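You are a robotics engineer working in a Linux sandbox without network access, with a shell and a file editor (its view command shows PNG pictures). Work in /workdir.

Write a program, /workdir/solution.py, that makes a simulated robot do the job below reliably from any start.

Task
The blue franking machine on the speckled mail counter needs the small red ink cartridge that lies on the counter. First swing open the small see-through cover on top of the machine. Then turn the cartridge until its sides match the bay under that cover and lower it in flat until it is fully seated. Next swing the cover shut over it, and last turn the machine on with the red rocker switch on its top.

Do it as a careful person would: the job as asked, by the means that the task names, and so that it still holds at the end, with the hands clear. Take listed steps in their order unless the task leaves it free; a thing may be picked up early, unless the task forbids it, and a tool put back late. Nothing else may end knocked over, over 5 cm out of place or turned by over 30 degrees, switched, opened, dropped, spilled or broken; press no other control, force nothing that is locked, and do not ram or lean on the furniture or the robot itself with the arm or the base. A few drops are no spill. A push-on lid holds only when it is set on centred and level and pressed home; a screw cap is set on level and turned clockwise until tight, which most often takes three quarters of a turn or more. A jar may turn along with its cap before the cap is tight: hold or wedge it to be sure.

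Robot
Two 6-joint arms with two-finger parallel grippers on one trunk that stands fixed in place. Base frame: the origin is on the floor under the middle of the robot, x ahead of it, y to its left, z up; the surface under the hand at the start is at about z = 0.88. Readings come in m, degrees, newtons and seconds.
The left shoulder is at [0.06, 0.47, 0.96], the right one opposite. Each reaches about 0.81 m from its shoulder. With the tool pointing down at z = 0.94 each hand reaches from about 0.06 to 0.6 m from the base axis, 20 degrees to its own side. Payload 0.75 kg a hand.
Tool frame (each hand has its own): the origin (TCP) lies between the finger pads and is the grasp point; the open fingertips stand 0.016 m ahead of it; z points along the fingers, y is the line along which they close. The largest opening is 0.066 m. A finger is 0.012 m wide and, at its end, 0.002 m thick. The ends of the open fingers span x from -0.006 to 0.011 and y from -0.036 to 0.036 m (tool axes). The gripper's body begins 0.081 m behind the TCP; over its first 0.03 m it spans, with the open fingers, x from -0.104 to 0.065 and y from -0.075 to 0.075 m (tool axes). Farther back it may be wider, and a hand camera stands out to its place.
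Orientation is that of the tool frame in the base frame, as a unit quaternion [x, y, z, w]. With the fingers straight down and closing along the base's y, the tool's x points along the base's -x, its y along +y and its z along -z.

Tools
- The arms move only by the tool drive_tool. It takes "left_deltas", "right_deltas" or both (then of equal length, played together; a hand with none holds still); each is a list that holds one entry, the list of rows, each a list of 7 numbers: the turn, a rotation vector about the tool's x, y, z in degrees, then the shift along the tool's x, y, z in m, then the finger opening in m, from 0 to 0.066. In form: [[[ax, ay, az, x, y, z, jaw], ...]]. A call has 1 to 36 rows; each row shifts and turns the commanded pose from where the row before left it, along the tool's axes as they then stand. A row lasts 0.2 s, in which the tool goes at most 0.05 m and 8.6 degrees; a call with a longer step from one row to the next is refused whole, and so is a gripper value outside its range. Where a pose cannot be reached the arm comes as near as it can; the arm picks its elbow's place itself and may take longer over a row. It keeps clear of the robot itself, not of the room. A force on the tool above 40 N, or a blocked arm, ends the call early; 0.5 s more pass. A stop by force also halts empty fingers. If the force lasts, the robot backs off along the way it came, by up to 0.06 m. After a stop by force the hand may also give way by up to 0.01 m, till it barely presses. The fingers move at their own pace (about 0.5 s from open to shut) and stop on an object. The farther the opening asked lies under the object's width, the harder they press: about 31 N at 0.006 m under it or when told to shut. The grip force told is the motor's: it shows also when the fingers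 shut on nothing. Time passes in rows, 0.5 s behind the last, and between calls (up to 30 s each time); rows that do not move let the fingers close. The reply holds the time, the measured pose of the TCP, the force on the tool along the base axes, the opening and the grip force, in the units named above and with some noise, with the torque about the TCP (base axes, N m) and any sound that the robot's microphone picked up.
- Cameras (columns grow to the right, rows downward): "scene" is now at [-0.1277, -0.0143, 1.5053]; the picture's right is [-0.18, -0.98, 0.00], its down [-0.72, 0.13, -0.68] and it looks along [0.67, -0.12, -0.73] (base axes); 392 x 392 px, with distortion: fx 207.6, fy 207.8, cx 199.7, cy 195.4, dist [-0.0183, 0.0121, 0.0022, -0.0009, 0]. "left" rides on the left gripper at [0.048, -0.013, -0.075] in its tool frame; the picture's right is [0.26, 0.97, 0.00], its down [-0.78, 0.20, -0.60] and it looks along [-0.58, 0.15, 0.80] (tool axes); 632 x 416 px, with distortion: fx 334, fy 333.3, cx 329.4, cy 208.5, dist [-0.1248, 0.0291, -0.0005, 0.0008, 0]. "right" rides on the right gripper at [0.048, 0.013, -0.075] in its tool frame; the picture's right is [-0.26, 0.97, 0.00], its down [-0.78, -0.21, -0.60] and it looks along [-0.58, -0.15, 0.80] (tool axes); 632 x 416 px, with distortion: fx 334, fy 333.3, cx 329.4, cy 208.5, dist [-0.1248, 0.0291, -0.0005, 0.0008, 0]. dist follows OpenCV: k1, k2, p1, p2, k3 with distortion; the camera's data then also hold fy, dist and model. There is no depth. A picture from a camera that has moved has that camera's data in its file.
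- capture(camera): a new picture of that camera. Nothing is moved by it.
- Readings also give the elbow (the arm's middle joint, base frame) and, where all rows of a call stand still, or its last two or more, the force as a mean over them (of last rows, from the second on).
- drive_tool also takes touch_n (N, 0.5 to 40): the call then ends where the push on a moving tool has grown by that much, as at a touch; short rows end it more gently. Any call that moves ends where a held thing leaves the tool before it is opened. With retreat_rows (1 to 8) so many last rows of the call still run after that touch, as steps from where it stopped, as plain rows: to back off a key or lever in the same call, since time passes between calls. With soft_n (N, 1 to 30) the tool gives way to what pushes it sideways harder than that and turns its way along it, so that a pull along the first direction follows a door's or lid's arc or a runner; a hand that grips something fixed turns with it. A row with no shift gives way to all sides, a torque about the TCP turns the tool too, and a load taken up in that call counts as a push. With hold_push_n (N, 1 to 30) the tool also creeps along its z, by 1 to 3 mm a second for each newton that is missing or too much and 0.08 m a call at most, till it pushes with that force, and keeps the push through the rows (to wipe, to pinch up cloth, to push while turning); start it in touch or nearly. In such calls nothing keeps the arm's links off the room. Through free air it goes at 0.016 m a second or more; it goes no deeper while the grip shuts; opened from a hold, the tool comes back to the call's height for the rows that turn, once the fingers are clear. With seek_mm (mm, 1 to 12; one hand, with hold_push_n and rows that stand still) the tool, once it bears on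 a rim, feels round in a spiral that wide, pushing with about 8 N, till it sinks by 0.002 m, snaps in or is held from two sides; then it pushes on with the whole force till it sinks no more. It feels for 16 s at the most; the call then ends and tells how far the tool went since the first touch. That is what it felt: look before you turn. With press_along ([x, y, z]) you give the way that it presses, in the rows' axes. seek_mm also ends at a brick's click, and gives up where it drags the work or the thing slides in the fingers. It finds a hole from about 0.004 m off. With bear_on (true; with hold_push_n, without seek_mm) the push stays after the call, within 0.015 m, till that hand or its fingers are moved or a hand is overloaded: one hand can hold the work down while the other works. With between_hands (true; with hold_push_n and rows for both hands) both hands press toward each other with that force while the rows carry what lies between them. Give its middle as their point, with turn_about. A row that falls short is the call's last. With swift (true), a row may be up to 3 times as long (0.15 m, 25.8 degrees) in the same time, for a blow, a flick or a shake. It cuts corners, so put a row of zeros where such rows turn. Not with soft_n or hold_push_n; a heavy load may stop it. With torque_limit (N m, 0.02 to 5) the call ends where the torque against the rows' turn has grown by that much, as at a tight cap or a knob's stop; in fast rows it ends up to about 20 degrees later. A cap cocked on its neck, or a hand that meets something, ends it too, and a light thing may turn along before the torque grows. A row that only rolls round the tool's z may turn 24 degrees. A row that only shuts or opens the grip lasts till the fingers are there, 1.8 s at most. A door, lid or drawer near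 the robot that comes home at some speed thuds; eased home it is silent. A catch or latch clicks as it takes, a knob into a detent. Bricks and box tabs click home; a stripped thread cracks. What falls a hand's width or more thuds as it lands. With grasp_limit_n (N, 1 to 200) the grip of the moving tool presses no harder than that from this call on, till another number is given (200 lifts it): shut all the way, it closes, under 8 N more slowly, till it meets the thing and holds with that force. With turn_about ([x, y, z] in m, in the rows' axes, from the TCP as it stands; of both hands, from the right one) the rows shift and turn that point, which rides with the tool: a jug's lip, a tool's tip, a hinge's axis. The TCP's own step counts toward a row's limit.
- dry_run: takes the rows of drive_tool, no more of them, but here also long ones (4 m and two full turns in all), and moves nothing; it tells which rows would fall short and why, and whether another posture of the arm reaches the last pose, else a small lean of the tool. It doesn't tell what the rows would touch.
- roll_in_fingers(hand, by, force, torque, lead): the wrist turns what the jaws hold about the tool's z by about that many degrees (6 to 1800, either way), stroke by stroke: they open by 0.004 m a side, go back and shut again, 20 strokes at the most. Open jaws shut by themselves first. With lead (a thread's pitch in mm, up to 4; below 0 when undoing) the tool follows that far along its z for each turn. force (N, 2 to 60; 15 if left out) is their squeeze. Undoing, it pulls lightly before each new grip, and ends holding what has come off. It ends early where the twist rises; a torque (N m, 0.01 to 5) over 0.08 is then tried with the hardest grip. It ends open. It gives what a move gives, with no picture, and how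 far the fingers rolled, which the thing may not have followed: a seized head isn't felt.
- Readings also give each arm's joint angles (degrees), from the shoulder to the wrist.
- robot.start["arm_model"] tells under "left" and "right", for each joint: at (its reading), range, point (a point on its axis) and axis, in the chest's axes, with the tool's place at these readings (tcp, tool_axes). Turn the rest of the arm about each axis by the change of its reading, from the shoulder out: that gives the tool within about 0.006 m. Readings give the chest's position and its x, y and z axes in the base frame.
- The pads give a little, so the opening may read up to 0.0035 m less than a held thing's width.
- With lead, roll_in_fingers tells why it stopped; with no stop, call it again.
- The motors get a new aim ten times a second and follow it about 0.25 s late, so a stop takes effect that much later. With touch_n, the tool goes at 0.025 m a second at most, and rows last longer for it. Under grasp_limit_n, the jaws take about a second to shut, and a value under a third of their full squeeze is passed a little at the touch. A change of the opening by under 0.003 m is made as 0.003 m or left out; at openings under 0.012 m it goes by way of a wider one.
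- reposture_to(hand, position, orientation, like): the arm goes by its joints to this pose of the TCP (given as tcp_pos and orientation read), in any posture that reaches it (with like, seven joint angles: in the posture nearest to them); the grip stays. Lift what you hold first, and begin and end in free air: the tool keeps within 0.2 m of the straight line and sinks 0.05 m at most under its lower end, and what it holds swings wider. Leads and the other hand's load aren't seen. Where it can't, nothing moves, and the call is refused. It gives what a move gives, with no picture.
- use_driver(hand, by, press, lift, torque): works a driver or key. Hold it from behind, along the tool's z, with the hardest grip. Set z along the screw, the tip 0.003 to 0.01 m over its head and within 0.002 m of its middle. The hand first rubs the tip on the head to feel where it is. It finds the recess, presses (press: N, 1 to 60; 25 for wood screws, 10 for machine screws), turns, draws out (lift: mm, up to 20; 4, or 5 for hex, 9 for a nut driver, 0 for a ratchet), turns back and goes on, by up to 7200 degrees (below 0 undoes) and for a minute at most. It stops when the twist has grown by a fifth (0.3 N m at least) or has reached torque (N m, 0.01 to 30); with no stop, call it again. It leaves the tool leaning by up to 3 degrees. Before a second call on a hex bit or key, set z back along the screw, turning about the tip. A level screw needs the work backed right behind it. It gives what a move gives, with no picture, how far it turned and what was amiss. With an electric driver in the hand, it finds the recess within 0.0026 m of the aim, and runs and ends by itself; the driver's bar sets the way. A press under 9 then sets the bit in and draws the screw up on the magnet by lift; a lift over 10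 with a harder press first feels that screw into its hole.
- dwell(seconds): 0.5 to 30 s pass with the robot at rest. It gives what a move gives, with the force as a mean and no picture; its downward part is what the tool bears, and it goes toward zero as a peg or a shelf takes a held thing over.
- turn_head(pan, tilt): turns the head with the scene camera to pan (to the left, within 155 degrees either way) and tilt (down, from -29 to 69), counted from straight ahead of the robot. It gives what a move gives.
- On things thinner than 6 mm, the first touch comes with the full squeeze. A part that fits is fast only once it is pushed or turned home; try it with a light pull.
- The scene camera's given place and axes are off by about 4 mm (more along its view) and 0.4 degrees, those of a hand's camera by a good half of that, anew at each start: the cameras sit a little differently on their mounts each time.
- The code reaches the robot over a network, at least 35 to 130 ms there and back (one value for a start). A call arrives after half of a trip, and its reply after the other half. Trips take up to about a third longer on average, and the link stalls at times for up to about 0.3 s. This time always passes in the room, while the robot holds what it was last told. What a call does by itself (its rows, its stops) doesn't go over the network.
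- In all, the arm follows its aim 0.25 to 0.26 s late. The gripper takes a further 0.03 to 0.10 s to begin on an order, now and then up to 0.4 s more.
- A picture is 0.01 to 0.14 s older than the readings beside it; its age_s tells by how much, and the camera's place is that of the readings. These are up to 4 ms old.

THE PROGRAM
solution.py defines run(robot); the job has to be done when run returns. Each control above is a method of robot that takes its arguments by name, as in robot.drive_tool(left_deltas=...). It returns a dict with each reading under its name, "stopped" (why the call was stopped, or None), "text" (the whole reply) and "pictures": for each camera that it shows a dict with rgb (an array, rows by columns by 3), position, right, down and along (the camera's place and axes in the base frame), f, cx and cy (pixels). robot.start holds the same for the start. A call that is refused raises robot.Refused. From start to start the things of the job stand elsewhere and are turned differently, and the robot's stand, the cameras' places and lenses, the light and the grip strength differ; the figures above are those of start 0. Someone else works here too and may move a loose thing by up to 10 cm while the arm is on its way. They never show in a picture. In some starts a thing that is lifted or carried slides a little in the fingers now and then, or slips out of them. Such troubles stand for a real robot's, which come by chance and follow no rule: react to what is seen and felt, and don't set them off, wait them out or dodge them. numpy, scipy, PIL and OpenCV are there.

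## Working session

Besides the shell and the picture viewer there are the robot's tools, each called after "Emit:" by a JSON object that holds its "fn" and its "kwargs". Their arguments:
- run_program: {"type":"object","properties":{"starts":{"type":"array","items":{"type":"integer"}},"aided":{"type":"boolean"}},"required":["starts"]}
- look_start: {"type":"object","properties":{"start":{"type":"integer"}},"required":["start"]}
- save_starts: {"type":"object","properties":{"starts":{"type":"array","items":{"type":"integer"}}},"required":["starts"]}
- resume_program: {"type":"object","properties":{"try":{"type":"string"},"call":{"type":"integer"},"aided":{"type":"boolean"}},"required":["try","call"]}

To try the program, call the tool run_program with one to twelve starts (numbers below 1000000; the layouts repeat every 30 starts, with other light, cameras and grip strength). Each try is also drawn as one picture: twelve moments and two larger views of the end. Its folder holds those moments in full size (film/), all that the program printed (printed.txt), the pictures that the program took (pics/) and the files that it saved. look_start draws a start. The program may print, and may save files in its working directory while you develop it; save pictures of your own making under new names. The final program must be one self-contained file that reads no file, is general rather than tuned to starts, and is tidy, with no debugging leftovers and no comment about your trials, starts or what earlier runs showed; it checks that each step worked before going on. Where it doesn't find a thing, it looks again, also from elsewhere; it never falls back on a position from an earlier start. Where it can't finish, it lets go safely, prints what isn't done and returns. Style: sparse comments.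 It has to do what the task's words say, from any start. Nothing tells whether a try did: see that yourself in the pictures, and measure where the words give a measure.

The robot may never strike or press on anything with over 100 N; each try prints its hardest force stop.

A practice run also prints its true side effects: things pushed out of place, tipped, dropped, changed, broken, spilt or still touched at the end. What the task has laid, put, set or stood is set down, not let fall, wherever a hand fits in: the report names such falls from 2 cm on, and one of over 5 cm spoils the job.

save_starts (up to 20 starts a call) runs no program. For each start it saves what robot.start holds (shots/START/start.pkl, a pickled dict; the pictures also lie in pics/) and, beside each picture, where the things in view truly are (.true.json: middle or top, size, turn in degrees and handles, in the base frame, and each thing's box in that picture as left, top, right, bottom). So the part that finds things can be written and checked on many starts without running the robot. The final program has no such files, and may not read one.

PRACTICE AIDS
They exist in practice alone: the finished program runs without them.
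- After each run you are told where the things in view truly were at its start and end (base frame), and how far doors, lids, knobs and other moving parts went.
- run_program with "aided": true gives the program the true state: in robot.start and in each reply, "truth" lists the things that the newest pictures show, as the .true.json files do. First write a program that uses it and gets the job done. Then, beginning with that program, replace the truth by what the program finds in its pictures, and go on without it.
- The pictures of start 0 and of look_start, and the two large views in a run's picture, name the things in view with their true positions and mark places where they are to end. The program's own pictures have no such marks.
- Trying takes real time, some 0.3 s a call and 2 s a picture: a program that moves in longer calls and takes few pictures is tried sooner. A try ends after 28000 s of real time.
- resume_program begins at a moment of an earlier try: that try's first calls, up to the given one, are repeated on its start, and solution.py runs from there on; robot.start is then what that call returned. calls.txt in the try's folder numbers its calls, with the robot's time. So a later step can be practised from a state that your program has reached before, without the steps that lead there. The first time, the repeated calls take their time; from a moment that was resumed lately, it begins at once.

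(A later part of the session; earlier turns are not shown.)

View /workdir/runs/013_start84/film.png

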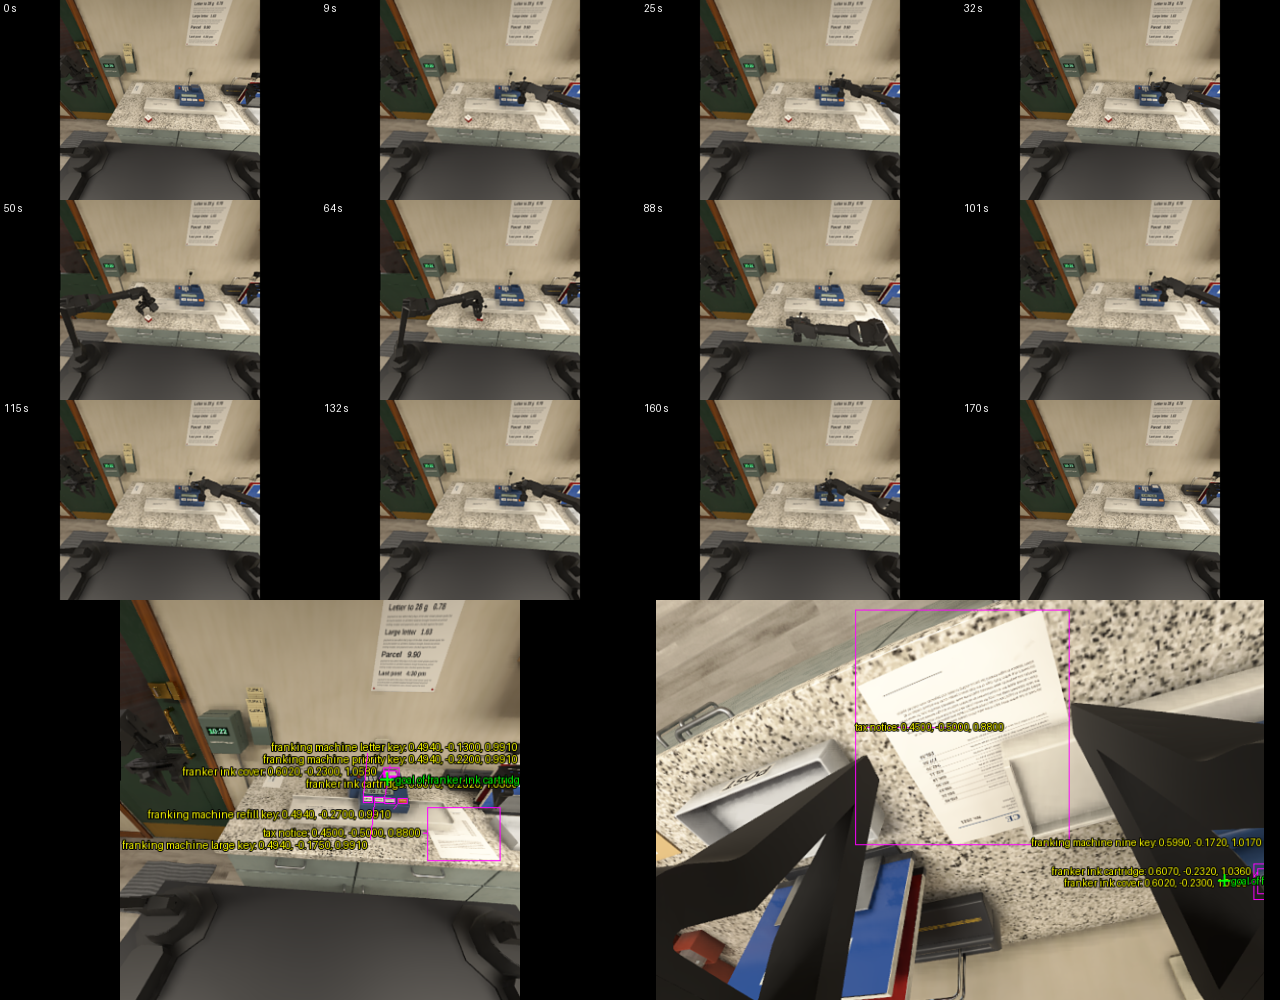

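```bash
cd /workdir && wc -l src/*.py && cat src/a_geometry.py src/b_things.py src/c_vision.py
```

```text
   85 src/a_geometry.py
   67 src/b_things.py
  296 src/c_vision.py
  214 src/d_arm.py
   88 src/e_room.py
  485 src/f_job.py
 1235 total
"""Loads the ink cartridge into the franking machine and switches the machine on.

Poses are 4 x 4 matrices (or stacks of them), lengths metres, angles degrees.
The machine's frame sits on the middle of the bay's floor, x away from the robot, z up.
"""
import contextlib
import itertools

import cv2
import numpy as np
from scipy import ndimage
from scipy.spatial.transform import Rotation

X, Y, Z = 0, 1, 2


class Trouble(Exception):
    """A step could not be done."""


# ---------------------------------------------------------------- geometry

def shift(x, y=None, z=None):
    p = np.asarray(x, float) if y is None else np.stack(np.broadcast_arrays(x, y, z), -1)
    pose = np.tile(np.eye(4), p.shape[:-1] + (1, 1))
    pose[..., :3, 3] = p
    return pose


def spin(axis, degrees):
    angle = np.radians(degrees)
    i, j = (axis + 1) % 3, (axis + 2) % 3
    pose = np.tile(np.eye(4), np.shape(angle) + (1, 1))
    pose[..., i, i] = pose[..., j, j] = np.cos(angle)
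    pose[..., j, i] = np.sin(angle)
    pose[..., i, j] = -np.sin(angle)
    return pose


def placed(position, rotation):
    pose = shift(position)
    pose[..., :3, :3] = rotation.as_matrix()
    return pose


def twist(motion):
    """Pose from a rotation vector and a shift."""
    return placed(motion[..., 3:], Rotation.from_rotvec(motion[..., :3], degrees=True))


def untwist(pose):
    return np.concatenate([Rotation.from_matrix(pose[..., :3, :3]).as_rotvec(degrees=True), pose[..., :3, 3]], -1)


inv = np.linalg.inv


def between(start, end):
    return untwist(inv(start) @ end)


def apply(pose, points):
    return np.asarray(points, float) @ np.swapaxes(pose[..., :3, :3], -1, -2) + pose[..., None, :3, 3]


def unit(vectors):
    return vectors / np.linalg.norm(vectors, axis=-1, keepdims=True)


def grid(*axes):
    return np.stack(np.meshgrid(*axes, indexing='ij'), -1).reshape(-1, len(axes)).astype(float)


def laid_flat(pose):
    """The pose tipped so that its steepest axis stands upright, and which axis that is."""
    axis = np.argmax(np.abs(pose[Z, :3]))
    tip, _ = Rotation.align_vectors([[0, 0, np.sign(pose[Z, axis])]], [pose[:3, axis]])
    return placed(pose[:3, 3], tip * Rotation.from_matrix(pose[:3, :3])), axis


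def leaning(pitch, heading=0.0):
    """Tool leaning forward from straight down, its camera on the upper side."""
    return spin(Z, heading) @ spin(Y, 180 - np.asarray(pitch, float)) @ spin(Z, 180)


# ---------------------------------------------------------------- the robot and the things

SIDE = {'right': 1, 'left': -1}
UPPER_ARM, FOREARM, HAND, ELBOW_CRANK = 0.3059, 0.3, 0.1997, 11.31
JOINT_LOW = np.array([-175, -104, 2, -175, -105, -175.0])
JOINT_HIGH = np.array([175, 70, 178, 175, 126, 175.0])
# under this bend of the elbow the joints follow badly, and their friction reads as a large force
STRETCHED = 45
STIFFNESS = np.array([200, 400, 400, 100, 100, 50])
OPEN = 0.066
UPPER_TIP, LOWER_TIP, FINGER_BELLY = np.array([(0.009, 0, 0.016), (-0.002, 0, 0.016), (-0.003, 0, 0.008)])
# (x, z) outlines of the fingertips as the hand camera sees them: the nearer, the farther
FINGER_OUTLINES = (((0.0168, -0.0061), (0.0085, 0.0174), (-0.0023, 0.0178), (-0.0046, -0.009)),
                   ((0.0177, -0.0125), (0.0092, 0.0153), (-0.0011, 0.0153), (-0.0063, -0.0094)))

COUNTER_Z = 0.88
BAY_FLOOR_Z = COUNTER_Z + 0.139
RIM = 0.037
HINGE = np.array([0.0265, 0, 0.039])
ROCKER = np.array([0.015, 0.13, -0.003])
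CARTRIDGE = np.array([0.04, 0.048, 0.033])
CAP = 0.001
RESTING = np.array([*spin(X, [0, 180, 90, -90]), *spin(Y, [90, -90])])
SLOPE = spin(Y, -22.5)
# bright rectangles on the machine: pose, half length, half width
KEYPAD = [(shift(0.0125 + 0.019 * row, 0.078 + 0.02 * column, 0.001), 0.0076, 0.0076)
          for row, column in [*itertools.product((1, 0, -1), repeat=2), (-2, 0)]]
FRONT_KEYS = [(shift(-0.1124, y, -0.024) @ SLOPE, 0.01, 0.019) for y in (0.1, 0.055, 0.01, -0.04)]
DISPLAY = (shift(-0.074, 0.055, -0.0117) @ SLOPE, 0.0122, 0.0627)


def shoulder(side):
    return np.array([0.06, -0.47 * side, 0.96])


def links(side, q):
    """Frames of the elbow, the wrist and the tool."""
    q = np.moveaxis(q, -1, 0)
    elbow = (shift(shoulder(side)) @ spin(Z, side * q[0]) @ spin(Y, q[1] + ELBOW_CRANK)
             @ shift(0, 0, UPPER_ARM) @ spin(Y, q[2] - ELBOW_CRANK))
    wrist = elbow @ shift(0, 0, FOREARM) @ spin(Z, side * q[3])
    return elbow, wrist, wrist @ spin(Y, q[4]) @ spin(Z, side * q[5]) @ shift(0, 0, HAND)


def forward(side, q):
    return links(side, q)[2]


def inverse(side, pose):
    """Joint angles with the wrist bent downward; NaN where the pose is out of reach."""
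    x, y, z = np.moveaxis(pose[..., :3, 3] - HAND * pose[..., :3, Z] - shoulder(side), -1, 0)
    span = np.sqrt(x * x + y * y + z * z)
    waist, tilt = np.degrees(np.arctan2(y, x)), np.degrees(np.arctan2(np.hypot(x, y), z))
    with np.errstate(invalid='ignore'):
        upper = tilt - np.degrees(np.arccos((UPPER_ARM ** 2 + span ** 2 - FOREARM ** 2) / (2 * UPPER_ARM * span)))
        lower = tilt + np.degrees(np.arccos((FOREARM ** 2 + span ** 2 - UPPER_ARM ** 2) / (2 * FOREARM * span)))
    rest = spin(Y, -lower) @ spin(Z, -waist) @ pose
    return np.stack([side * waist, upper - ELBOW_CRANK, lower - upper + ELBOW_CRANK,
                     side * np.degrees(np.arctan2(rest[..., 1, 2], rest[..., 0, 2])),
                     np.degrees(np.arccos(np.clip(rest[..., 2, 2], -1, 1))),
                     side * np.degrees(np.arctan2(rest[..., 2, 1], -rest[..., 2, 0]))], -1)


def camera_mount(side):
    return shift(0.0477, 0.0126 * side, -0.0752) @ spin(Z, -165.16 * side) @ spin(Y, 36.62) @ spin(Z, -90)


# ---------------------------------------------------------------- seeing

class View:
    """One picture with its camera."""

    def __init__(self, picture):
        self.rgb = cv2.GaussianBlur(np.asarray(picture['rgb'], np.float32), (0, 0), 0.7)
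        axes = np.array([picture['right'], picture['down'], picture['along']], float).T
        self.pose = placed(picture['position'], Rotation.from_matrix(axes))
        self.focal = np.array([picture['f'], picture.get('fy', picture['f'])])
        self.centre = np.array([picture['cx'], picture['cy']])
        self.dist = np.array(picture.get('dist', np.zeros(5)), float)
        self.white = np.percentile(self.rgb[::3, ::3].min(2), 97)
        pale = self.rgb[::3, ::3][self.rgb[::3, ::3].min(2) > 0.6 * self.white]
        balanced = self.rgb * (pale.mean() / np.median(pale, 0) / self.white)
        self.red, self.green, self.blue = np.moveaxis(balanced.astype(np.float32), -1, 0).copy()

    def pixels(self, points):
        """Where points, given in the camera's axes, lie in the picture."""
        depth = np.maximum(points[..., Z], 1e-3)
        x, y = points[..., X] / depth, points[..., Y] / depth
        k1, k2, p1, p2, k3 = self.dist
        r = x * x + y * y
        radial = 1 + r * (k1 + r * (k2 + r * k3))
        return np.stack([x * radial + 2 * p1 * x * y + p2 * (r + 2 * x * x),
                         y * radial + 2 * p2 * x * y + p1 * (r + 2 * y * y)], -1) * self.focal + self.centre

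    def read(self, image, points):
        return sample(image, self.pixels(points))

    def rays(self, pixels):
        """Lines of sight through pixels, in the camera's axes."""
        flat = (np.reshape(pixels, (-1, 1, 2)) - self.centre) / self.focal
        return unit(np.insert(cv2.undistortPoints(flat, np.eye(3), self.dist)[:, 0], 2, 1, 1))

    def whiteness(self):
        colours = self.red, self.green, self.blue
        return 2 * np.min(colours, 0) - np.max(colours, 0)

    def redness(self):
        return np.clip((self.red - np.maximum(self.green, self.blue)) / (self.red + self.green + 0.15) / 0.3, 0, 1)


def sample(image, pixels):
    """Interpolated values, NaN outside the picture."""
    return ndimage.map_coordinates(image, [pixels[..., 1], pixels[..., 0]], order=1, cval=np.nan)


def blobs(mask, least):
    """Centres and areas of a mask's patches, the largest first."""
    _, _, stats, centres = cv2.connectedComponentsWithStats(mask.astype(np.uint8))
    areas = stats[1:, cv2.CC_STAT_AREA]
    return [(centres[i + 1], areas[i]) for i in np.argsort(-areas) if areas[i] >= least]


def edge(start, end, outward, count, margin=0.15):
    """Rows of point, outward direction and direction along, for points on a straight edge."""
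    start, end = np.asarray(start, float), np.asarray(end, float)
    points = start + (end - start) * np.linspace(margin, 1 - margin, count)[:, None]
    return np.stack(np.broadcast_arrays(points, outward, unit(end - start)), 1)


def rectangle(pose, length, width, spacing=0.004):
    corners = apply(pose, [(length, width, 0), (-length, width, 0), (-length, -width, 0), (length, -width, 0)])
    sides = []
    for start, end in zip(corners, np.roll(corners, -1, 0)):
        size = np.linalg.norm(end - start)
        outward = np.cross(unit(end - start), pose[:3, Z])
        sides.append(edge(start, end, outward, int(np.clip(size / spacing, 2, 10)), min(0.003 / size, 0.3)))
    return np.vstack(sides)


def edge_pixels(view, pose, edges):
    """Places of edge points in the picture, and the outward normals there."""
    here, outside, onward = (view.pixels(apply(pose, edges[:, 0] + 1e-4 * step)) for step in (0, edges[:, 1], edges[:, 2]))
    normal = unit((onward - here)[:, ::-1] * [1, -1] + 1e-12)
    return here, normal * np.sign(np.sum(normal * (outside - here), 1) + 1e-12)[:, None]


def find_edges(view, pose, image, edges, least, width, reach, plain):
    """Steepest fall of the image outward across each edge point, within reach pixels; from a plain face, the first."""
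    here, normal = edge_pixels(view, pose, edges)
    steps = np.arange(-reach - 1.5, reach + 1.6, 0.5)
    across = here[:, None] + normal[:, None] * steps[:, None]
    along = (normal[:, ::-1] * [1, -1])[:, None]
    profile = np.mean([sample(image, across + k * along) for k in np.arange(-width, width + 0.1, 1.5)], 0)
    fall = np.nan_to_num(profile[:, :-4] - profile[:, 4:])
    merit = fall * (1 - 0.3 * (steps[2:-2] / reach) ** 2)
    if plain:
        merit[:, 6:] -= np.maximum.accumulate(np.abs(fall), 1)[:, :-6]
    best = np.argmax(merit[:, 1:-1], 1) + 1
    before, peak, after = (fall[np.arange(len(best)), best + k] for k in (-1, 0, 1))
    offset = steps[best + 2] + 0.25 * np.clip((after - before) / np.maximum(2 * peak - before - after, 1e-9), -2, 2)
    return here + normal * offset[:, None], normal, (peak > least) & np.isfinite(profile).all(1)


class Fit:
    """Pose of a thing in the camera's axes, fitted to its edges and held to a prior.

    outline(pose) lists the visible edges as (image, edges, least fall, half width, pixel error).
    """

    def __init__(self, view, outline, pose, prior, spread, reaches, plain=False):
        information = inv(spread)
        motion = between(prior, pose)
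        probes = np.vstack([np.zeros(6), np.diag([1e-2] * 3 + [1e-5] * 3)])
        for reach in reaches:
            parts = outline(prior @ twist(motion))
            found = [find_edges(view, prior @ twist(motion), *part[:4], reach, plain) for part in parts]
            target, normal, seen = (np.concatenate(column) for column in zip(*found))
            points = np.vstack([part[1][:, 0] for part in parts])
            error = np.concatenate([np.broadcast_to(part[4], len(part[1])) for part in parts])
            for _ in range(4):
                misses = np.sum((view.pixels(apply(prior @ twist(motion + probes), points)) - target) * normal, -1)
                slope = (misses[1:] - misses[0]) / probes.sum(1)[1:, None]
                weight = seen / error ** 2 / (1 + (misses[0] / (0.3 * reach * error)) ** 2)
                self.spread = inv(information + (slope * weight) @ slope.T)
                motion = motion - self.spread @ (information @ motion + (slope * weight) @ misses[0])
        self.pose = prior @ twist(motion)
        self.matches = int(np.sum(seen & (np.abs(misses[0]) < 1.2 * error)))
        self.share = self.matches / len(points)
        self.surprise = motion @ information @ motion


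def find_machine(view):
    """The machine's pose from the scene camera, or None."""
    total = view.red + view.green + view.blue + 0.15
    blue = np.clip((view.blue - view.red) / total / 0.15, 0, 1)
    pale = np.clip(view.green, 0, 0.8) * (1 - blue)
    warm = np.clip((view.red - view.blue) / total / 0.2, 0, 1)
    body = np.vstack([grid([-0.042, 0.062], np.linspace(-0.055, 0.155, 8), [-0.005]),
                      grid([-0.02, 0.01, 0.04], [-0.055, 0.155], [-0.005]),
                      grid([-0.134], np.linspace(-0.055, 0.12, 8), [-0.05])])
    keys = np.vstack([apply(pose, grid([0], np.linspace(-0.6, 0.6, 1 + int(width / 0.008)) * width, [0]))
                      for pose, _, width in FRONT_KEYS[:3] + [DISPLAY]] + [[key[0][:3, 3] for key in KEYPAD]])
    accents = np.vstack([apply(FRONT_KEYS[3][0], grid([0], [-0.01, 0, 0.01], [0])), ROCKER + [0, 0, 0.005]])

    def score(poses):
        seen = inv(view.pose) @ poses
        return sum(np.nan_to_num(view.read(image, apply(seen, points))).mean(-1)
                   for image, points in ((blue, body), (pale, keys), (warm, accents))) / 3

    best, best_score = None, 0.55
    patches = cv2.morphologyEx((blue > 0.8).astype(np.uint8), cv2.MORPH_CLOSE, np.ones((5, 5)))
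    for centre, _ in blobs(patches, 100)[:6]:
        ray = view.pose[:3, :3] @ view.rays(centre)[0]
        middle = view.pose[:3, 3] + ray * (BAY_FLOOR_Z - 0.03 - view.pose[Z, 3]) / min(ray[Z], -1e-3)
        pose = shift(middle[X] + 0.04, middle[Y] - 0.04, BAY_FLOOR_Z)
        for step, turn in ((0.008, 5), (0.002, 1.2), (0.0007, 0.4)):
            tries = grid(np.arange(-6, 7) * step, np.arange(-6, 7) * step, np.arange(-4, 5) * turn)
            poses = pose @ shift(tries[:, 0], tries[:, 1], 0) @ spin(Z, tries[:, 2])
            scores = score(poses)
            pose = poses[np.argmax(scores)]
        if scores.max() > best_score:
            best, best_score = pose, scores.max()
    return best


KEY_EDGES = np.vstack([rectangle(*key) for key in KEYPAD + FRONT_KEYS])
DISPLAY_EDGES = rectangle(*DISPLAY)


def fit_machine(view, prior, spread, search):
    """The machine in a hand camera, looked for up to search degrees from the prior."""
    def outline(pose):
        sight = unit(inv(pose)[:3, 3] - KEY_EDGES[:, 0])
        flank_shows = np.sum(sight * KEY_EDGES[:, 1], 1) > 0.1
        return [(view.red, KEY_EDGES, 0.07, 1.5, np.where(flank_shows, 2.5, 0.8)), (view.red, DISPLAY_EDGES, 0.07, 1.5, 0.8)]

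    image = np.log(cv2.GaussianBlur(view.red, (0, 0), 1.0) + 0.12)
    edges = np.vstack([KEY_EDGES, DISPLAY_EDGES])[::3]
    angles = np.arange(-search, search + 0.1, 0.75)
    turns = twist(grid(angles, angles, [0], [0], [0], [0]))
    starts = []
    for roll, depth in itertools.product(np.arange(-(search // 4), search // 4 + 1) * 3.5, (-0.012, 0, 0.012)):
        poses = turns @ shift(0, 0, depth) @ spin(Z, roll) @ prior
        inside, outside = (view.read(image, apply(poses, edges[:, 0] + k * edges[:, 1])) for k in (-0.002, 0.002))
        scores = np.nan_to_num(np.clip(inside - outside, -0.6, 0.6)).sum(1)
        starts.append((scores.max(), poses[np.argmax(scores)]))
    starts.sort(key=lambda start: -start[0])
    fits = [Fit(view, outline, pose, prior, spread, (7, 5, 3, 2, 2)) for _, pose in starts[:4]]
    return max(fits, key=lambda fit: fit.matches - 0.3 * fit.surprise)


def fit_bay(view, prior, spread):
    """The machine from just over its bay, where the fingers and the held cartridge hide most of the keys."""
    blueness = np.maximum(view.blue - view.red, 0)
    casing = ndimage.maximum_filter(blueness, 9) > 0.06
    keys = KEY_EDGES[view.read(casing.astype(float), apply(prior, KEY_EDGES[:, 0])) > 0.5]
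    rim = edge((-0.023, -0.027, RIM), (-0.023, 0.027, RIM), (1, 0, 0), 24, 0.1)
    parts = [(view.red, keys, 0.15, 1.5, 1.5), (view.red, DISPLAY_EDGES, 0.15, 1.5, 0.8),
             (np.log(view.blue + 0.05) - 2 * np.maximum(view.red - view.blue, 0), rim, 0.2, 4.5, 1.0)]
    fits = [Fit(view, lambda _: parts, prior @ shift(x, y, 0), prior, spread, (7, 5, 3, 2))
            for x, y in grid([-0.003, 0, 0.003], [-0.002, 0.002])]
    return max(fits, key=lambda fit: fit.matches - 0.5 * fit.surprise)


def fit_fingers(view, side):
    """The hand camera's true mount from the open fingertips, or None."""
    edges = []
    for sign, corners in zip((side, -side), FINGER_OUTLINES):
        corners = np.insert(corners, 1, sign * OPEN / 2, 1)
        edges += [edge(a, b, np.cross([0, 1, 0], unit(b - a)), 10) for a, b in zip(corners, corners[1:])]
    edges = np.vstack(edges)
    prior = inv(camera_mount(side))
    dark = -np.log(view.red + view.green + view.blue + 0.4)
    normal = edge_pixels(view, prior, edges)[1]
    poses = prior @ shift(grid(*[np.arange(-0.007, 0.0071, 0.001)] * 3))
    places = view.pixels(apply(poses, edges[:, 0]))
    contrast = np.clip(sample(dark, places - 3 * normal) - sample(dark, places + 3 * normal), -0.4, 0.4)
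    fit = Fit(view, lambda _: [(-view.green, edges, 0.03, 3, 1.0)], poses[np.argmax(contrast.sum(1))],
              prior, np.diag([1e-4] * 3 + [0.003 ** 2] * 3), (4, 3, 2))
    return inv(fit.pose) if fit.share > 0.75 else None


def search_cartridge(view, poses, turn=8, slide=0.006):
    """The pose, grown from the given ones, whose red sides and white top best explain the picture."""
    random = np.random.default_rng(0)
    middle = poses[:, :3, 3].mean(0)
    spots = grid(*[np.linspace(-1, 1, 44)] * 2) + random.uniform(-0.02, 0.02, (44 * 44, 2))
    pixels = view.pixels(middle) + spots * view.focal * 0.06 / max(middle[Z], 0.06)
    pale = view.whiteness()
    rough = ndimage.maximum_filter(pale, 5) - ndimage.minimum_filter(pale, 5)
    red, bright, rough, light = (sample(image, pixels) for image in (view.redness(), pale, rough, view.red + view.blue))
    useful = light > 0.3
    if useful.sum() < 50:
        return poses[0]
    as_side = (2 * red - 1)[useful]
    as_top = np.where(bright > 0.25, np.clip(0.5 - 6 * rough / np.maximum(bright, 0.1), -0.5, 0.25), -1)[useful]
    rays = view.rays(pixels[useful]).astype(np.float32)

    def score(batch):
        back = inv(batch).astype(np.float32)
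        pace = 1 / (back[:, :3, :3] @ rays.T + 1e-9)
        centre, half = -back[:, :3, 3:] * pace, np.abs(pace) * np.float32(CARTRIDGE / 2)[:, None]
        entry = (centre - half).max(1)
        hit = entry < (centre + half).min(1)
        top = hit & (entry == centre[:, Z] - half[:, Z]) & (pace[:, Z] < 0)
        return (hit & ~top) @ as_side + top @ as_top

    for scale in 0.7 ** np.arange(7):
        scores = np.concatenate([score(poses[first:first + 300]) for first in range(0, len(poses), 300)])
        best = poses[np.argsort(-scores)[:3 + int(37 * scale)]]
        jolts = random.normal(size=(500, 6)) * np.repeat([turn, slide], 3) * scale
        poses = np.concatenate([best, best[np.arange(500) % len(best)] @ twist(jolts)])
    return best[0]


def fit_cartridge(view, starts, prior, spread, sunk=False):
    """The cartridge's pose from its outline, the best from several starts; sunk in the bay, only its top shows."""
    red, white = view.red - view.green, view.whiteness()
    normals = np.vstack([np.eye(3), -np.eye(3)])

    def outline(pose):
        shows = np.sum(unit(inv(pose)[:3, 3] - normals * CARTRIDGE / 2) * normals, 1) > np.where(sunk, 1, 0.06)
        shows[Z] |= sunk
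        sides, top = [np.empty((0, 3, 3))], [np.empty((0, 3, 3))]
        for face, beyond in itertools.permutations(range(6), 2):
            along = np.cross(normals[face], normals[beyond])
            if shows[face] and along.any() and (not shows[beyond] or beyond == Z):
                corner = (normals[face] + normals[beyond]) * CARTRIDGE / 2 - [0, 0, CAP * (Z in (face, beyond))]
                ends = corner - along * CARTRIDGE / 2, corner + along * CARTRIDGE / 2
                (top if face == Z else sides).append(edge(*ends, normals[beyond], 10))
        return [(red, np.vstack(sides), 0.05, 1.5, 0.8), (white, np.vstack(top), 0.04, 4.5, 1.0)]

    fits = [Fit(view, outline, pose, prior, spread, (8, 6, 4, 3, 2), plain=True) for pose in starts]
    return max(fits, key=lambda fit: fit.matches - 0.5 * fit.surprise)


def haze(view, machine, points):
    """How grey the blue casing looks at these points; the cover greys it."""
    red, blue = (view.read(image, apply(machine, points)) for image in (view.red, view.blue))
    return np.where(blue > 0.12, (red + 0.03) / (blue + 0.03), np.nan)


def bay_is_bare(view, machine):
    back_wall = grid([0.023], np.linspace(-0.02, 0.02, 9), [0.024, 0.028, 0.032])
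    front_wall = grid([-0.027], np.linspace(-0.02, 0.02, 9), [0.004, 0.009])
    return np.nanmedian(haze(view, machine, back_wall)) - np.nanmedian(haze(view, machine, front_wall)) < 0.1


def cover_is_shut(view, machine):
    """Whether the cover's front edge shows where it lies when shut."""
    angles = np.arange(-3, 6, 0.25)
    lip = grid([-0.0605], np.linspace(-0.024, 0.024, 25), [-0.0015])
    above, below = (haze(view, machine @ shift(HINGE) @ spin(Y, angles + step), lip) for step in (1.2, -1.2))
    steps = np.nan_to_num(np.clip(above - below, -0.3, 0.3)).mean(1)
    return steps.max() > 0.04 and angles[np.argmax(steps)] <= 2


def display_is_on(view, machine):
    """The display is blank while the machine is off, and shows dark figures once it is on."""
    spots = grid(np.linspace(-0.009, 0.009, 13), np.linspace(-0.058, 0.058, 80), [0])
    shade = np.nan_to_num(view.read(view.green, apply(machine @ DISPLAY[0], spots))).reshape(13, 80)
    figures = (shade < 0.7 * ndimage.maximum_filter(shade, (13, 9))).any(0)
    return figures.mean() > 0.42
```

```bash
cd /workdir && cat src/d_arm.py src/e_room.py
```

```text
# ---------------------------------------------------------------- moving

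def slopes(function, at, steps):
    """Jacobian of a pose-valued function, as twists in the pose's own axes."""
    return (between(function(at), function(at + np.diag(steps))) / np.asarray(steps)[:, None]).T


def strain(q):
    """Cost of a run of postures: infinite beyond the limits, rising near full stretch."""
    room = np.minimum(q - JOINT_LOW, JOINT_HIGH - q).min(-1)
    bend = q[..., 2] - ELBOW_CRANK
    fine = (room > 6) & (bend > 12) & (q[..., 4] > 14)
    cost = (np.interp(bend, [12, 28, STRETCHED], [6, 1.4, 0]) + np.interp(q[..., 4], [14, 25], [1.1, 0])
            + np.interp(room, [6, 14], [1, 0]))
    jumps = np.abs(np.diff(q, axis=-2, prepend=q[..., :1, :])).max(-1) > 90
    return np.where(fine & ~jumps, cost, np.inf).max(-1)


class Arm:
    """One arm, steered by its true pose: the readings plus errors that the hand camera has shown."""

    def __init__(self, robot, name):
        self.robot, self.name, self.side = robot, name, SIDE[name]
        self.mount, self.mount_known = camera_mount(self.side), False
        self.error = np.zeros(9)
        self.doubt = np.diag([1.5, 0.7, 0.7, 3, 3, 3, 0.01, 0.01, 0.01]) ** 2
        # how far each joint rests from its command after turning forward, and backward
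        self.lag = np.array([[-0.2, 0.15, -0.15, -0.3, -0.2, -0.4], [0.2, 2.25, 0.85, 0.3, 0.4, 0.4]])
        self.jaw = OPEN
        self.command = None
        self.clicks = 0
        self.take(robot.start)
        self.home = self.q.copy()
        self.calibrate(View(robot.start['pictures'][name]))

    def take(self, reply):
        joints = np.delete(np.array(reply[f'{self.name}_joint angles'], float), 2)
        read = placed(reply[f'{self.name}_tcp_pos'], Rotation.from_quat(reply[f'{self.name}_orientation']))
        scale = np.array([0.15] * 3 + [0.0002] * 3)
        slope = slopes(lambda q: forward(self.side, q), joints, [0.01] * 6) / scale[:, None]
        miss = between(forward(self.side, joints), read) / scale
        self.q = joints + np.linalg.solve(slope.T @ slope + np.eye(6) / 0.1 ** 2, slope.T @ miss)
        self.width = reply[f'{self.name}_width']
        self.reply = reply
        self.clicks += 'click' in reply['text']

    def calibrate(self, view):
        if not self.mount_known and self.width > OPEN - 0.001:
            mount = fit_fingers(view, self.side)
            if mount is not None:
                self.mount, self.mount_known = mount, True

    def pose(self, q=None, error=None):
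        error = self.error if error is None else error
        return shift(error[..., 6:]) @ forward(self.side, (self.q if q is None else q) + error[..., :6])

    def joints_for(self, poses):
        return inverse(self.side, shift(-self.error[6:]) @ poses) - self.error[:6]

    def capture(self):
        view = View(self.robot.capture(camera=self.name)['pictures'][self.name])
        self.calibrate(view)
        return view

    def camera(self, error=None):
        return self.pose(error=error) @ self.mount

    def expect(self, thing, slack):
        """Where the hand camera should see a thing, how surely, and how that bears on the arm's errors."""
        slope = slopes(lambda error: inv(self.camera(error)) @ thing, self.error, [0.01] * 6 + [1e-5] * 3)
        spread = slope @ self.doubt @ slope.T + np.diag(np.square(slack) + np.square([0.2] * 3 + [0.0005] * 3))
        return inv(self.camera()) @ thing, spread, slope

    def learn(self, fit, thing, slack):
        """Corrects the arm's errors by a fit of a thing whose pose is known up to slack; gives the thing's pose."""
        prior, spread, slope = self.expect(thing, slack)
        gain = self.doubt @ slope.T @ inv(spread)
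        self.error = self.error + gain @ between(prior, fit.pose)
        self.doubt = self.doubt - gain @ (spread - fit.spread) @ gain.T
        return self.camera() @ fit.pose

    def anchor(self):
        """Makes the commanded pose known, by commanding the place where the arm rests."""
        self.command = self.q - self.lag.mean(0)
        pose = forward(self.side, self.command)
        with contextlib.suppress(self.robot.Refused):
            self.take(self.robot.reposture_to(hand=self.name, position=pose[:3, 3].tolist(),
                                              orientation=Rotation.from_matrix(pose[:3, :3]).as_quat().tolist(),
                                              like=np.insert(self.command, 2, 0).tolist()))

    @property
    def stretched(self):
        return self.q[2] - ELBOW_CRANK < STRETCHED

    def send(self, commands, resumes=2):
        """Plays one row for each commanded posture."""
        poses = forward(self.side, np.vstack([self.command, commands]))
        rows = [[*map(float, row), self.jaw] for row in between(poses[:-1], poses[1:])]
        self.command = None
        for first in range(0, len(rows), 36):
            try:
                self.take(self.robot.drive_tool(**{f'{self.name}_deltas': [rows[first:first + 36]]}))
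            except self.robot.Refused as refusal:
                raise Trouble(f'the {self.name} arm refused a move: {refusal}') from None
            stop = self.reply['stopped']
            if stop and 'force' in stop and self.stretched and resumes:
                self.anchor()
                rest = commands[np.argmin(np.linalg.norm(commands - self.command, axis=1)):]
                return self.send(self.paced(np.vstack([self.command, rest]), 0.015, each=True), resumes - 1)
            if stop:
                raise Trouble(f'the {self.name} arm {stop}')
        self.command = commands[-1]

    def grip(self, opening):
        if self.command is None:
            self.anchor()
        self.jaw = float(opening)
        self.send(np.tile(self.command, (3, 1)))

    def open(self):
        if self.jaw != OPEN:
            self.grip(OPEN)

    def follow(self, postures, step=0.02, free=True):
        """Runs through postures, leading each joint by its friction. In free air the friction is learnt too."""
        if self.command is None:
            self.anchor()
        if not np.isfinite(postures).all():
            raise Trouble(f'a place is out of the {self.name} arm\'s reach')
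        start = self.q
        path = self.paced(np.vstack([start, postures]), step)
        lag = start - self.command
        commands = []
        for turn, q in zip(np.diff(np.vstack([start, path]), axis=0), path):
            wanted = lag - 8 * turn
            lag = np.clip(wanted, *self.lag)
            commands.append(q - lag)
        self.send(self.paced(np.vstack([self.command, commands]), 0.04, each=True))
        travel = np.abs(self.q - start)
        noise = np.minimum(travel / 40, 1) * [0.4, 0.4, 0.4, 1.2, 1.2, 1.2] + 0.03
        self.doubt = self.doubt + np.diag([*noise, *[0.0002] * 3]) ** 2
        if free and not self.stretched:
            change = np.where(wanted != lag, self.q - self.command - lag, 0)
            side = np.array([wanted < lag, wanted > lag])
            self.lag = self.lag + np.clip(change, -0.7, 0.7) * np.where(side, 0.8, 0.5 * (travel > 3))
            self.lag[1] = np.maximum(self.lag[1], self.lag[0] + 0.1)

    def paced(self, corners, step, each=False):
        """Postures along a polyline, one a row, slowing toward its end; with each, no corner is skipped."""
        fine = np.linspace(corners[:-1], corners[1:], 9, axis=1)
        poses = forward(self.side, fine)
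        moves = between(poses[:, :-1].reshape(-1, 4, 4), poses[:, 1:].reshape(-1, 4, 4))
        rows = np.maximum(np.linalg.norm(moves[:, 3:], axis=1) / step, np.linalg.norm(moves[:, :3], axis=1) / min(7, 350 * step))
        if each:
            counts = np.ceil(8 * rows.reshape(-1, 8).max(1) + 1e-9).astype(int)
            return np.vstack([np.linspace(a, b, n + 1)[1:] for a, b, n in zip(corners, corners[1:], counts)])
        along = np.r_[0, np.cumsum(rows + 1e-9)]
        marks = np.linspace(0, along[-1], int(along[-1]) + 2)
        if len(marks) > 2:
            marks = np.r_[marks[:-1], marks[-2] + (marks[-1] - marks[-2]) * np.array([0.55, 0.85, 1])]
        track = np.vstack([corners[0], fine[:, 1:].reshape(-1, 6)])
        return np.stack([np.interp(marks[1:], along, joint) for joint in track.T], 1)

    def trace(self, poses, step=0.008, free=True):
        """Moves the tool in straight lines through poses."""
        poses = np.concatenate([[self.pose()], np.reshape(poses, (-1, 4, 4))])
        line = [a @ twist(np.linspace(0, 1, 5)[1:, None] * between(a, b)) for a, b in zip(poses, poses[1:])]
        self.follow(self.joints_for(np.concatenate(line)), step, free)

    def miss(self, pose):
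        """Distance and angle by which the tool is off a pose."""
        off = between(self.pose(), pose)
        return np.linalg.norm(off[3:]), np.linalg.norm(off[:3])

    def offset(self, pose):
        return (self.pose() - pose)[:3, 3]

    def settle(self, pose, across=0.001, upright=0.001, free=True):
        """Closes in on a pose; where the friction isn't learnt, by aiming beyond it."""
        within, aim = np.array([across, across, upright]), pose
        for _ in range(5):
            if (np.abs(self.offset(pose)) < within).all() and self.miss(pose)[1] < 1:
                return
            self.trace(aim, free=free)
            if self.stretched or not free:
                aim = shift(-0.7 * np.clip(self.offset(pose), -0.004, 0.004)) @ aim
        if (np.abs(self.offset(pose)) > within + 0.004).any():
            raise Trouble(f'the {self.name} hand is held up')

    def lower(self, pose):
        """Goes down to a pose till it is there or bears on something; gives the height that is left."""
        aim = pose
        for _ in range(4):
            self.trace(aim, 0.004, free=False)
            left = self.offset(pose)[Z]
            if left < 0.002 or self.reply[f'{self.name}_wrist_force'][Z] > 13:
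                break
            aim = shift(0, 0, -min(0.8 * left, 0.006)) @ aim
        return left

    def push(self, rest, point, force):
        """Leans with a point of the tool, from the posture rest, with about this upward force."""
        levers = (apply(self.pose(rest + 0.01 * np.eye(6)), [point]) - apply(self.pose(rest), [point]))[:, 0, Z] / 0.01
        self.follow([rest + force * levers * np.degrees(1) ** 2 / STIFFNESS], 0.005, free=False)

    def press(self, pose, point, forces):
        """Goes down to a pose and presses with a point of the tool, ever harder, till something clicks."""
        clicks = self.clicks
        self.trace(pose, 0.004, free=False)
        rest = self.q
        for force in forces:
            if self.clicks == clicks:
                self.push(rest, point, -force)

# ---------------------------------------------------------------- keeping clear

def block(x, y, z, frame=np.eye(4)):
    """A box from its spans: its pose and half sizes."""
    low, high = np.array([x, y, z], float).T
    return frame @ shift((low + high) / 2), (high - low) / 2


MACHINE_BLOCKS = [
    block((-0.052, 0.075), (-0.068, 0.168), (-0.14, -0.005)),
    block((-0.034, 0.04), (0.05, 0.137), (-0.14, 0.003)),
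    block((-0.027, 0.027), (-0.031, 0.031), (-0.14, RIM)),
    block((-0.02, 0.06), (-0.068, 0.13), (-0.05, 0), shift(-0.1124, 0, -0.024) @ SLOPE),
    block((-0.136, -0.05), (-0.068, 0.13), (-0.14, -0.035)),
    block((-0.171, -0.045), (-0.25, 0.43), (-0.14, -0.089)),
    block((-0.057, -0.043), (-0.25, 0.43), (-0.14, -0.078))]
SHUT_COVER_BLOCK = block((-0.035, 0.028), (-0.033, 0.033), (RIM, 0.041))
OPEN_COVER_BLOCK = block((0.024, 0.04), (-0.033, 0.033), (RIM, 0.1))
COUNTER_EDGE = -0.32
COUNTER_BLOCKS = [block((COUNTER_EDGE, 0.3), (-1, 0.69), (-1, -0.139)), block((-0.3, 0.3), (-1, -0.42), (-1, 0.095))]
STAND_BLOCK = block((-0.5, 0.18), (-0.7, 0.7), (0, 0.833))

# (x, z, thickness) round a finger
FINGER = np.array([(-0.002, 0.016, 0.002), (0.009, 0.016, 0.002), (-0.007, -0.01, 0.011), (0.018, -0.01, 0.011),
                   (-0.012, -0.028, 0.018), (-0.018, -0.045, 0.024), (0.03, -0.045, 0.024), (-0.022, -0.06, 0.028)])
BODY = np.vstack([grid([-0.035, -0.012, 0.012, 0.035], np.linspace(-0.075, 0.075, 7), [-0.07]),
                  grid([-0.035, 0.035], [-0.075, -0.038, 0.038, 0.075], [-0.111]),
                  grid([0.05, 0.067], [-0.03, 0, 0.03], [-0.066, -0.1]),
                  *(grid([x], [-0.023, 0, 0.023], [z]) for x, z in
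                    ((-0.058, -0.085), (-0.081, -0.089), (-0.104, -0.093), (-0.112, -0.12))),
                  grid([-0.04, 0.04], [-0.04, 0.04], [-0.15, -0.2, -0.24])])
CORNERS = grid(*[[-0.5, 0, 0.5]] * 3) * CARTRIDGE


def hand_points(opening, held=None):
    """Points on the hand's skin, and on the cartridge if it is held at this pose."""
    x, z, thickness = FINGER.T
    fingers = [np.stack([x, sign * (opening / 2 + out * thickness), z], 1) for sign in (1, -1) for out in (0, 1)]
    return np.vstack([*fingers, BODY] + ([] if held is None else [apply(held, CORNERS)]))


class Room:
    """What the arms have to keep clear of."""

    def __init__(self, machine):
        self.machine = self.counter = machine
        self.cover_open = False

    def distance(self, points, extra=()):
        cover = OPEN_COVER_BLOCK if self.cover_open else SHUT_COVER_BLOCK
        blocks = ([(self.machine @ pose, half) for pose, half in MACHINE_BLOCKS + [cover]]
                  + [(self.counter @ pose, half) for pose, half in COUNTER_BLOCKS] + [STAND_BLOCK, *extra])
        nearest = np.inf
        for pose, half in blocks:
            beyond = np.abs(apply(inv(pose), points.reshape(-1, 3))) - half
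            nearest = np.minimum(nearest, np.linalg.norm(np.maximum(beyond, 0), axis=1) + np.minimum(beyond.max(1), 0))
        return nearest.reshape(points.shape[:-1])

    def first_hit(self, camera, ray, radius=0.017):
        """Where a ball that flies along a camera's ray meets something, or None."""
        points = apply(camera, np.arange(0.05, 1.5, 0.003)[:, None] * ray)
        touching = self.distance(points) < radius
        return points[np.argmax(touching)] if touching.any() else None

    def cost(self, arm, runs, points, gap=0.006):
        """Cost of runs of tool poses: infinite out of reach or nearer to anything than gap."""
        cost = strain(arm.joints_for(runs))
        reached = np.flatnonzero(np.isfinite(cost))
        for first in range(0, len(reached), 500):
            some = reached[first:first + 500]
            nearest = self.distance(apply(runs[some], points)).min((1, 2))
            cost[some] += np.where(nearest < gap, np.inf, np.interp(nearest, [0.004, 0.012, 0.022], [4.5, 1.6, 0]))
        return cost

    def route(self, arm, goal, points, extra):
        """Postures that lead to the goal over everything, raised at the shoulder as far as needed."""
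        for rises in sorted(itertools.product((0, 6, 12, 20, 30, 45), repeat=2), key=sum):
            corners = np.array([arm.q, arm.q, goal, goal])
            corners[1:3, 1] -= rises
            path = np.concatenate([np.linspace(a, b, n) for a, b, n in zip(corners, corners[1:], (6, 30, 6))])
            poses = arm.pose(path)
            gaps = self.distance(apply(poses, points), extra).min(1)
            way = np.r_[0, np.cumsum(np.linalg.norm(np.diff(poses[:, :3, 3], axis=0), axis=1))]
            needed = np.minimum(gaps[0] + 0.25 * way, gaps[-1] + 0.25 * (way[-1] - way)) - 0.004
            if (gaps > np.minimum(needed, 0.04)).all() and (path > JOINT_LOW).all():
                return corners[1:]
        raise Trouble(f'there is no free way for the {arm.name} arm')
```

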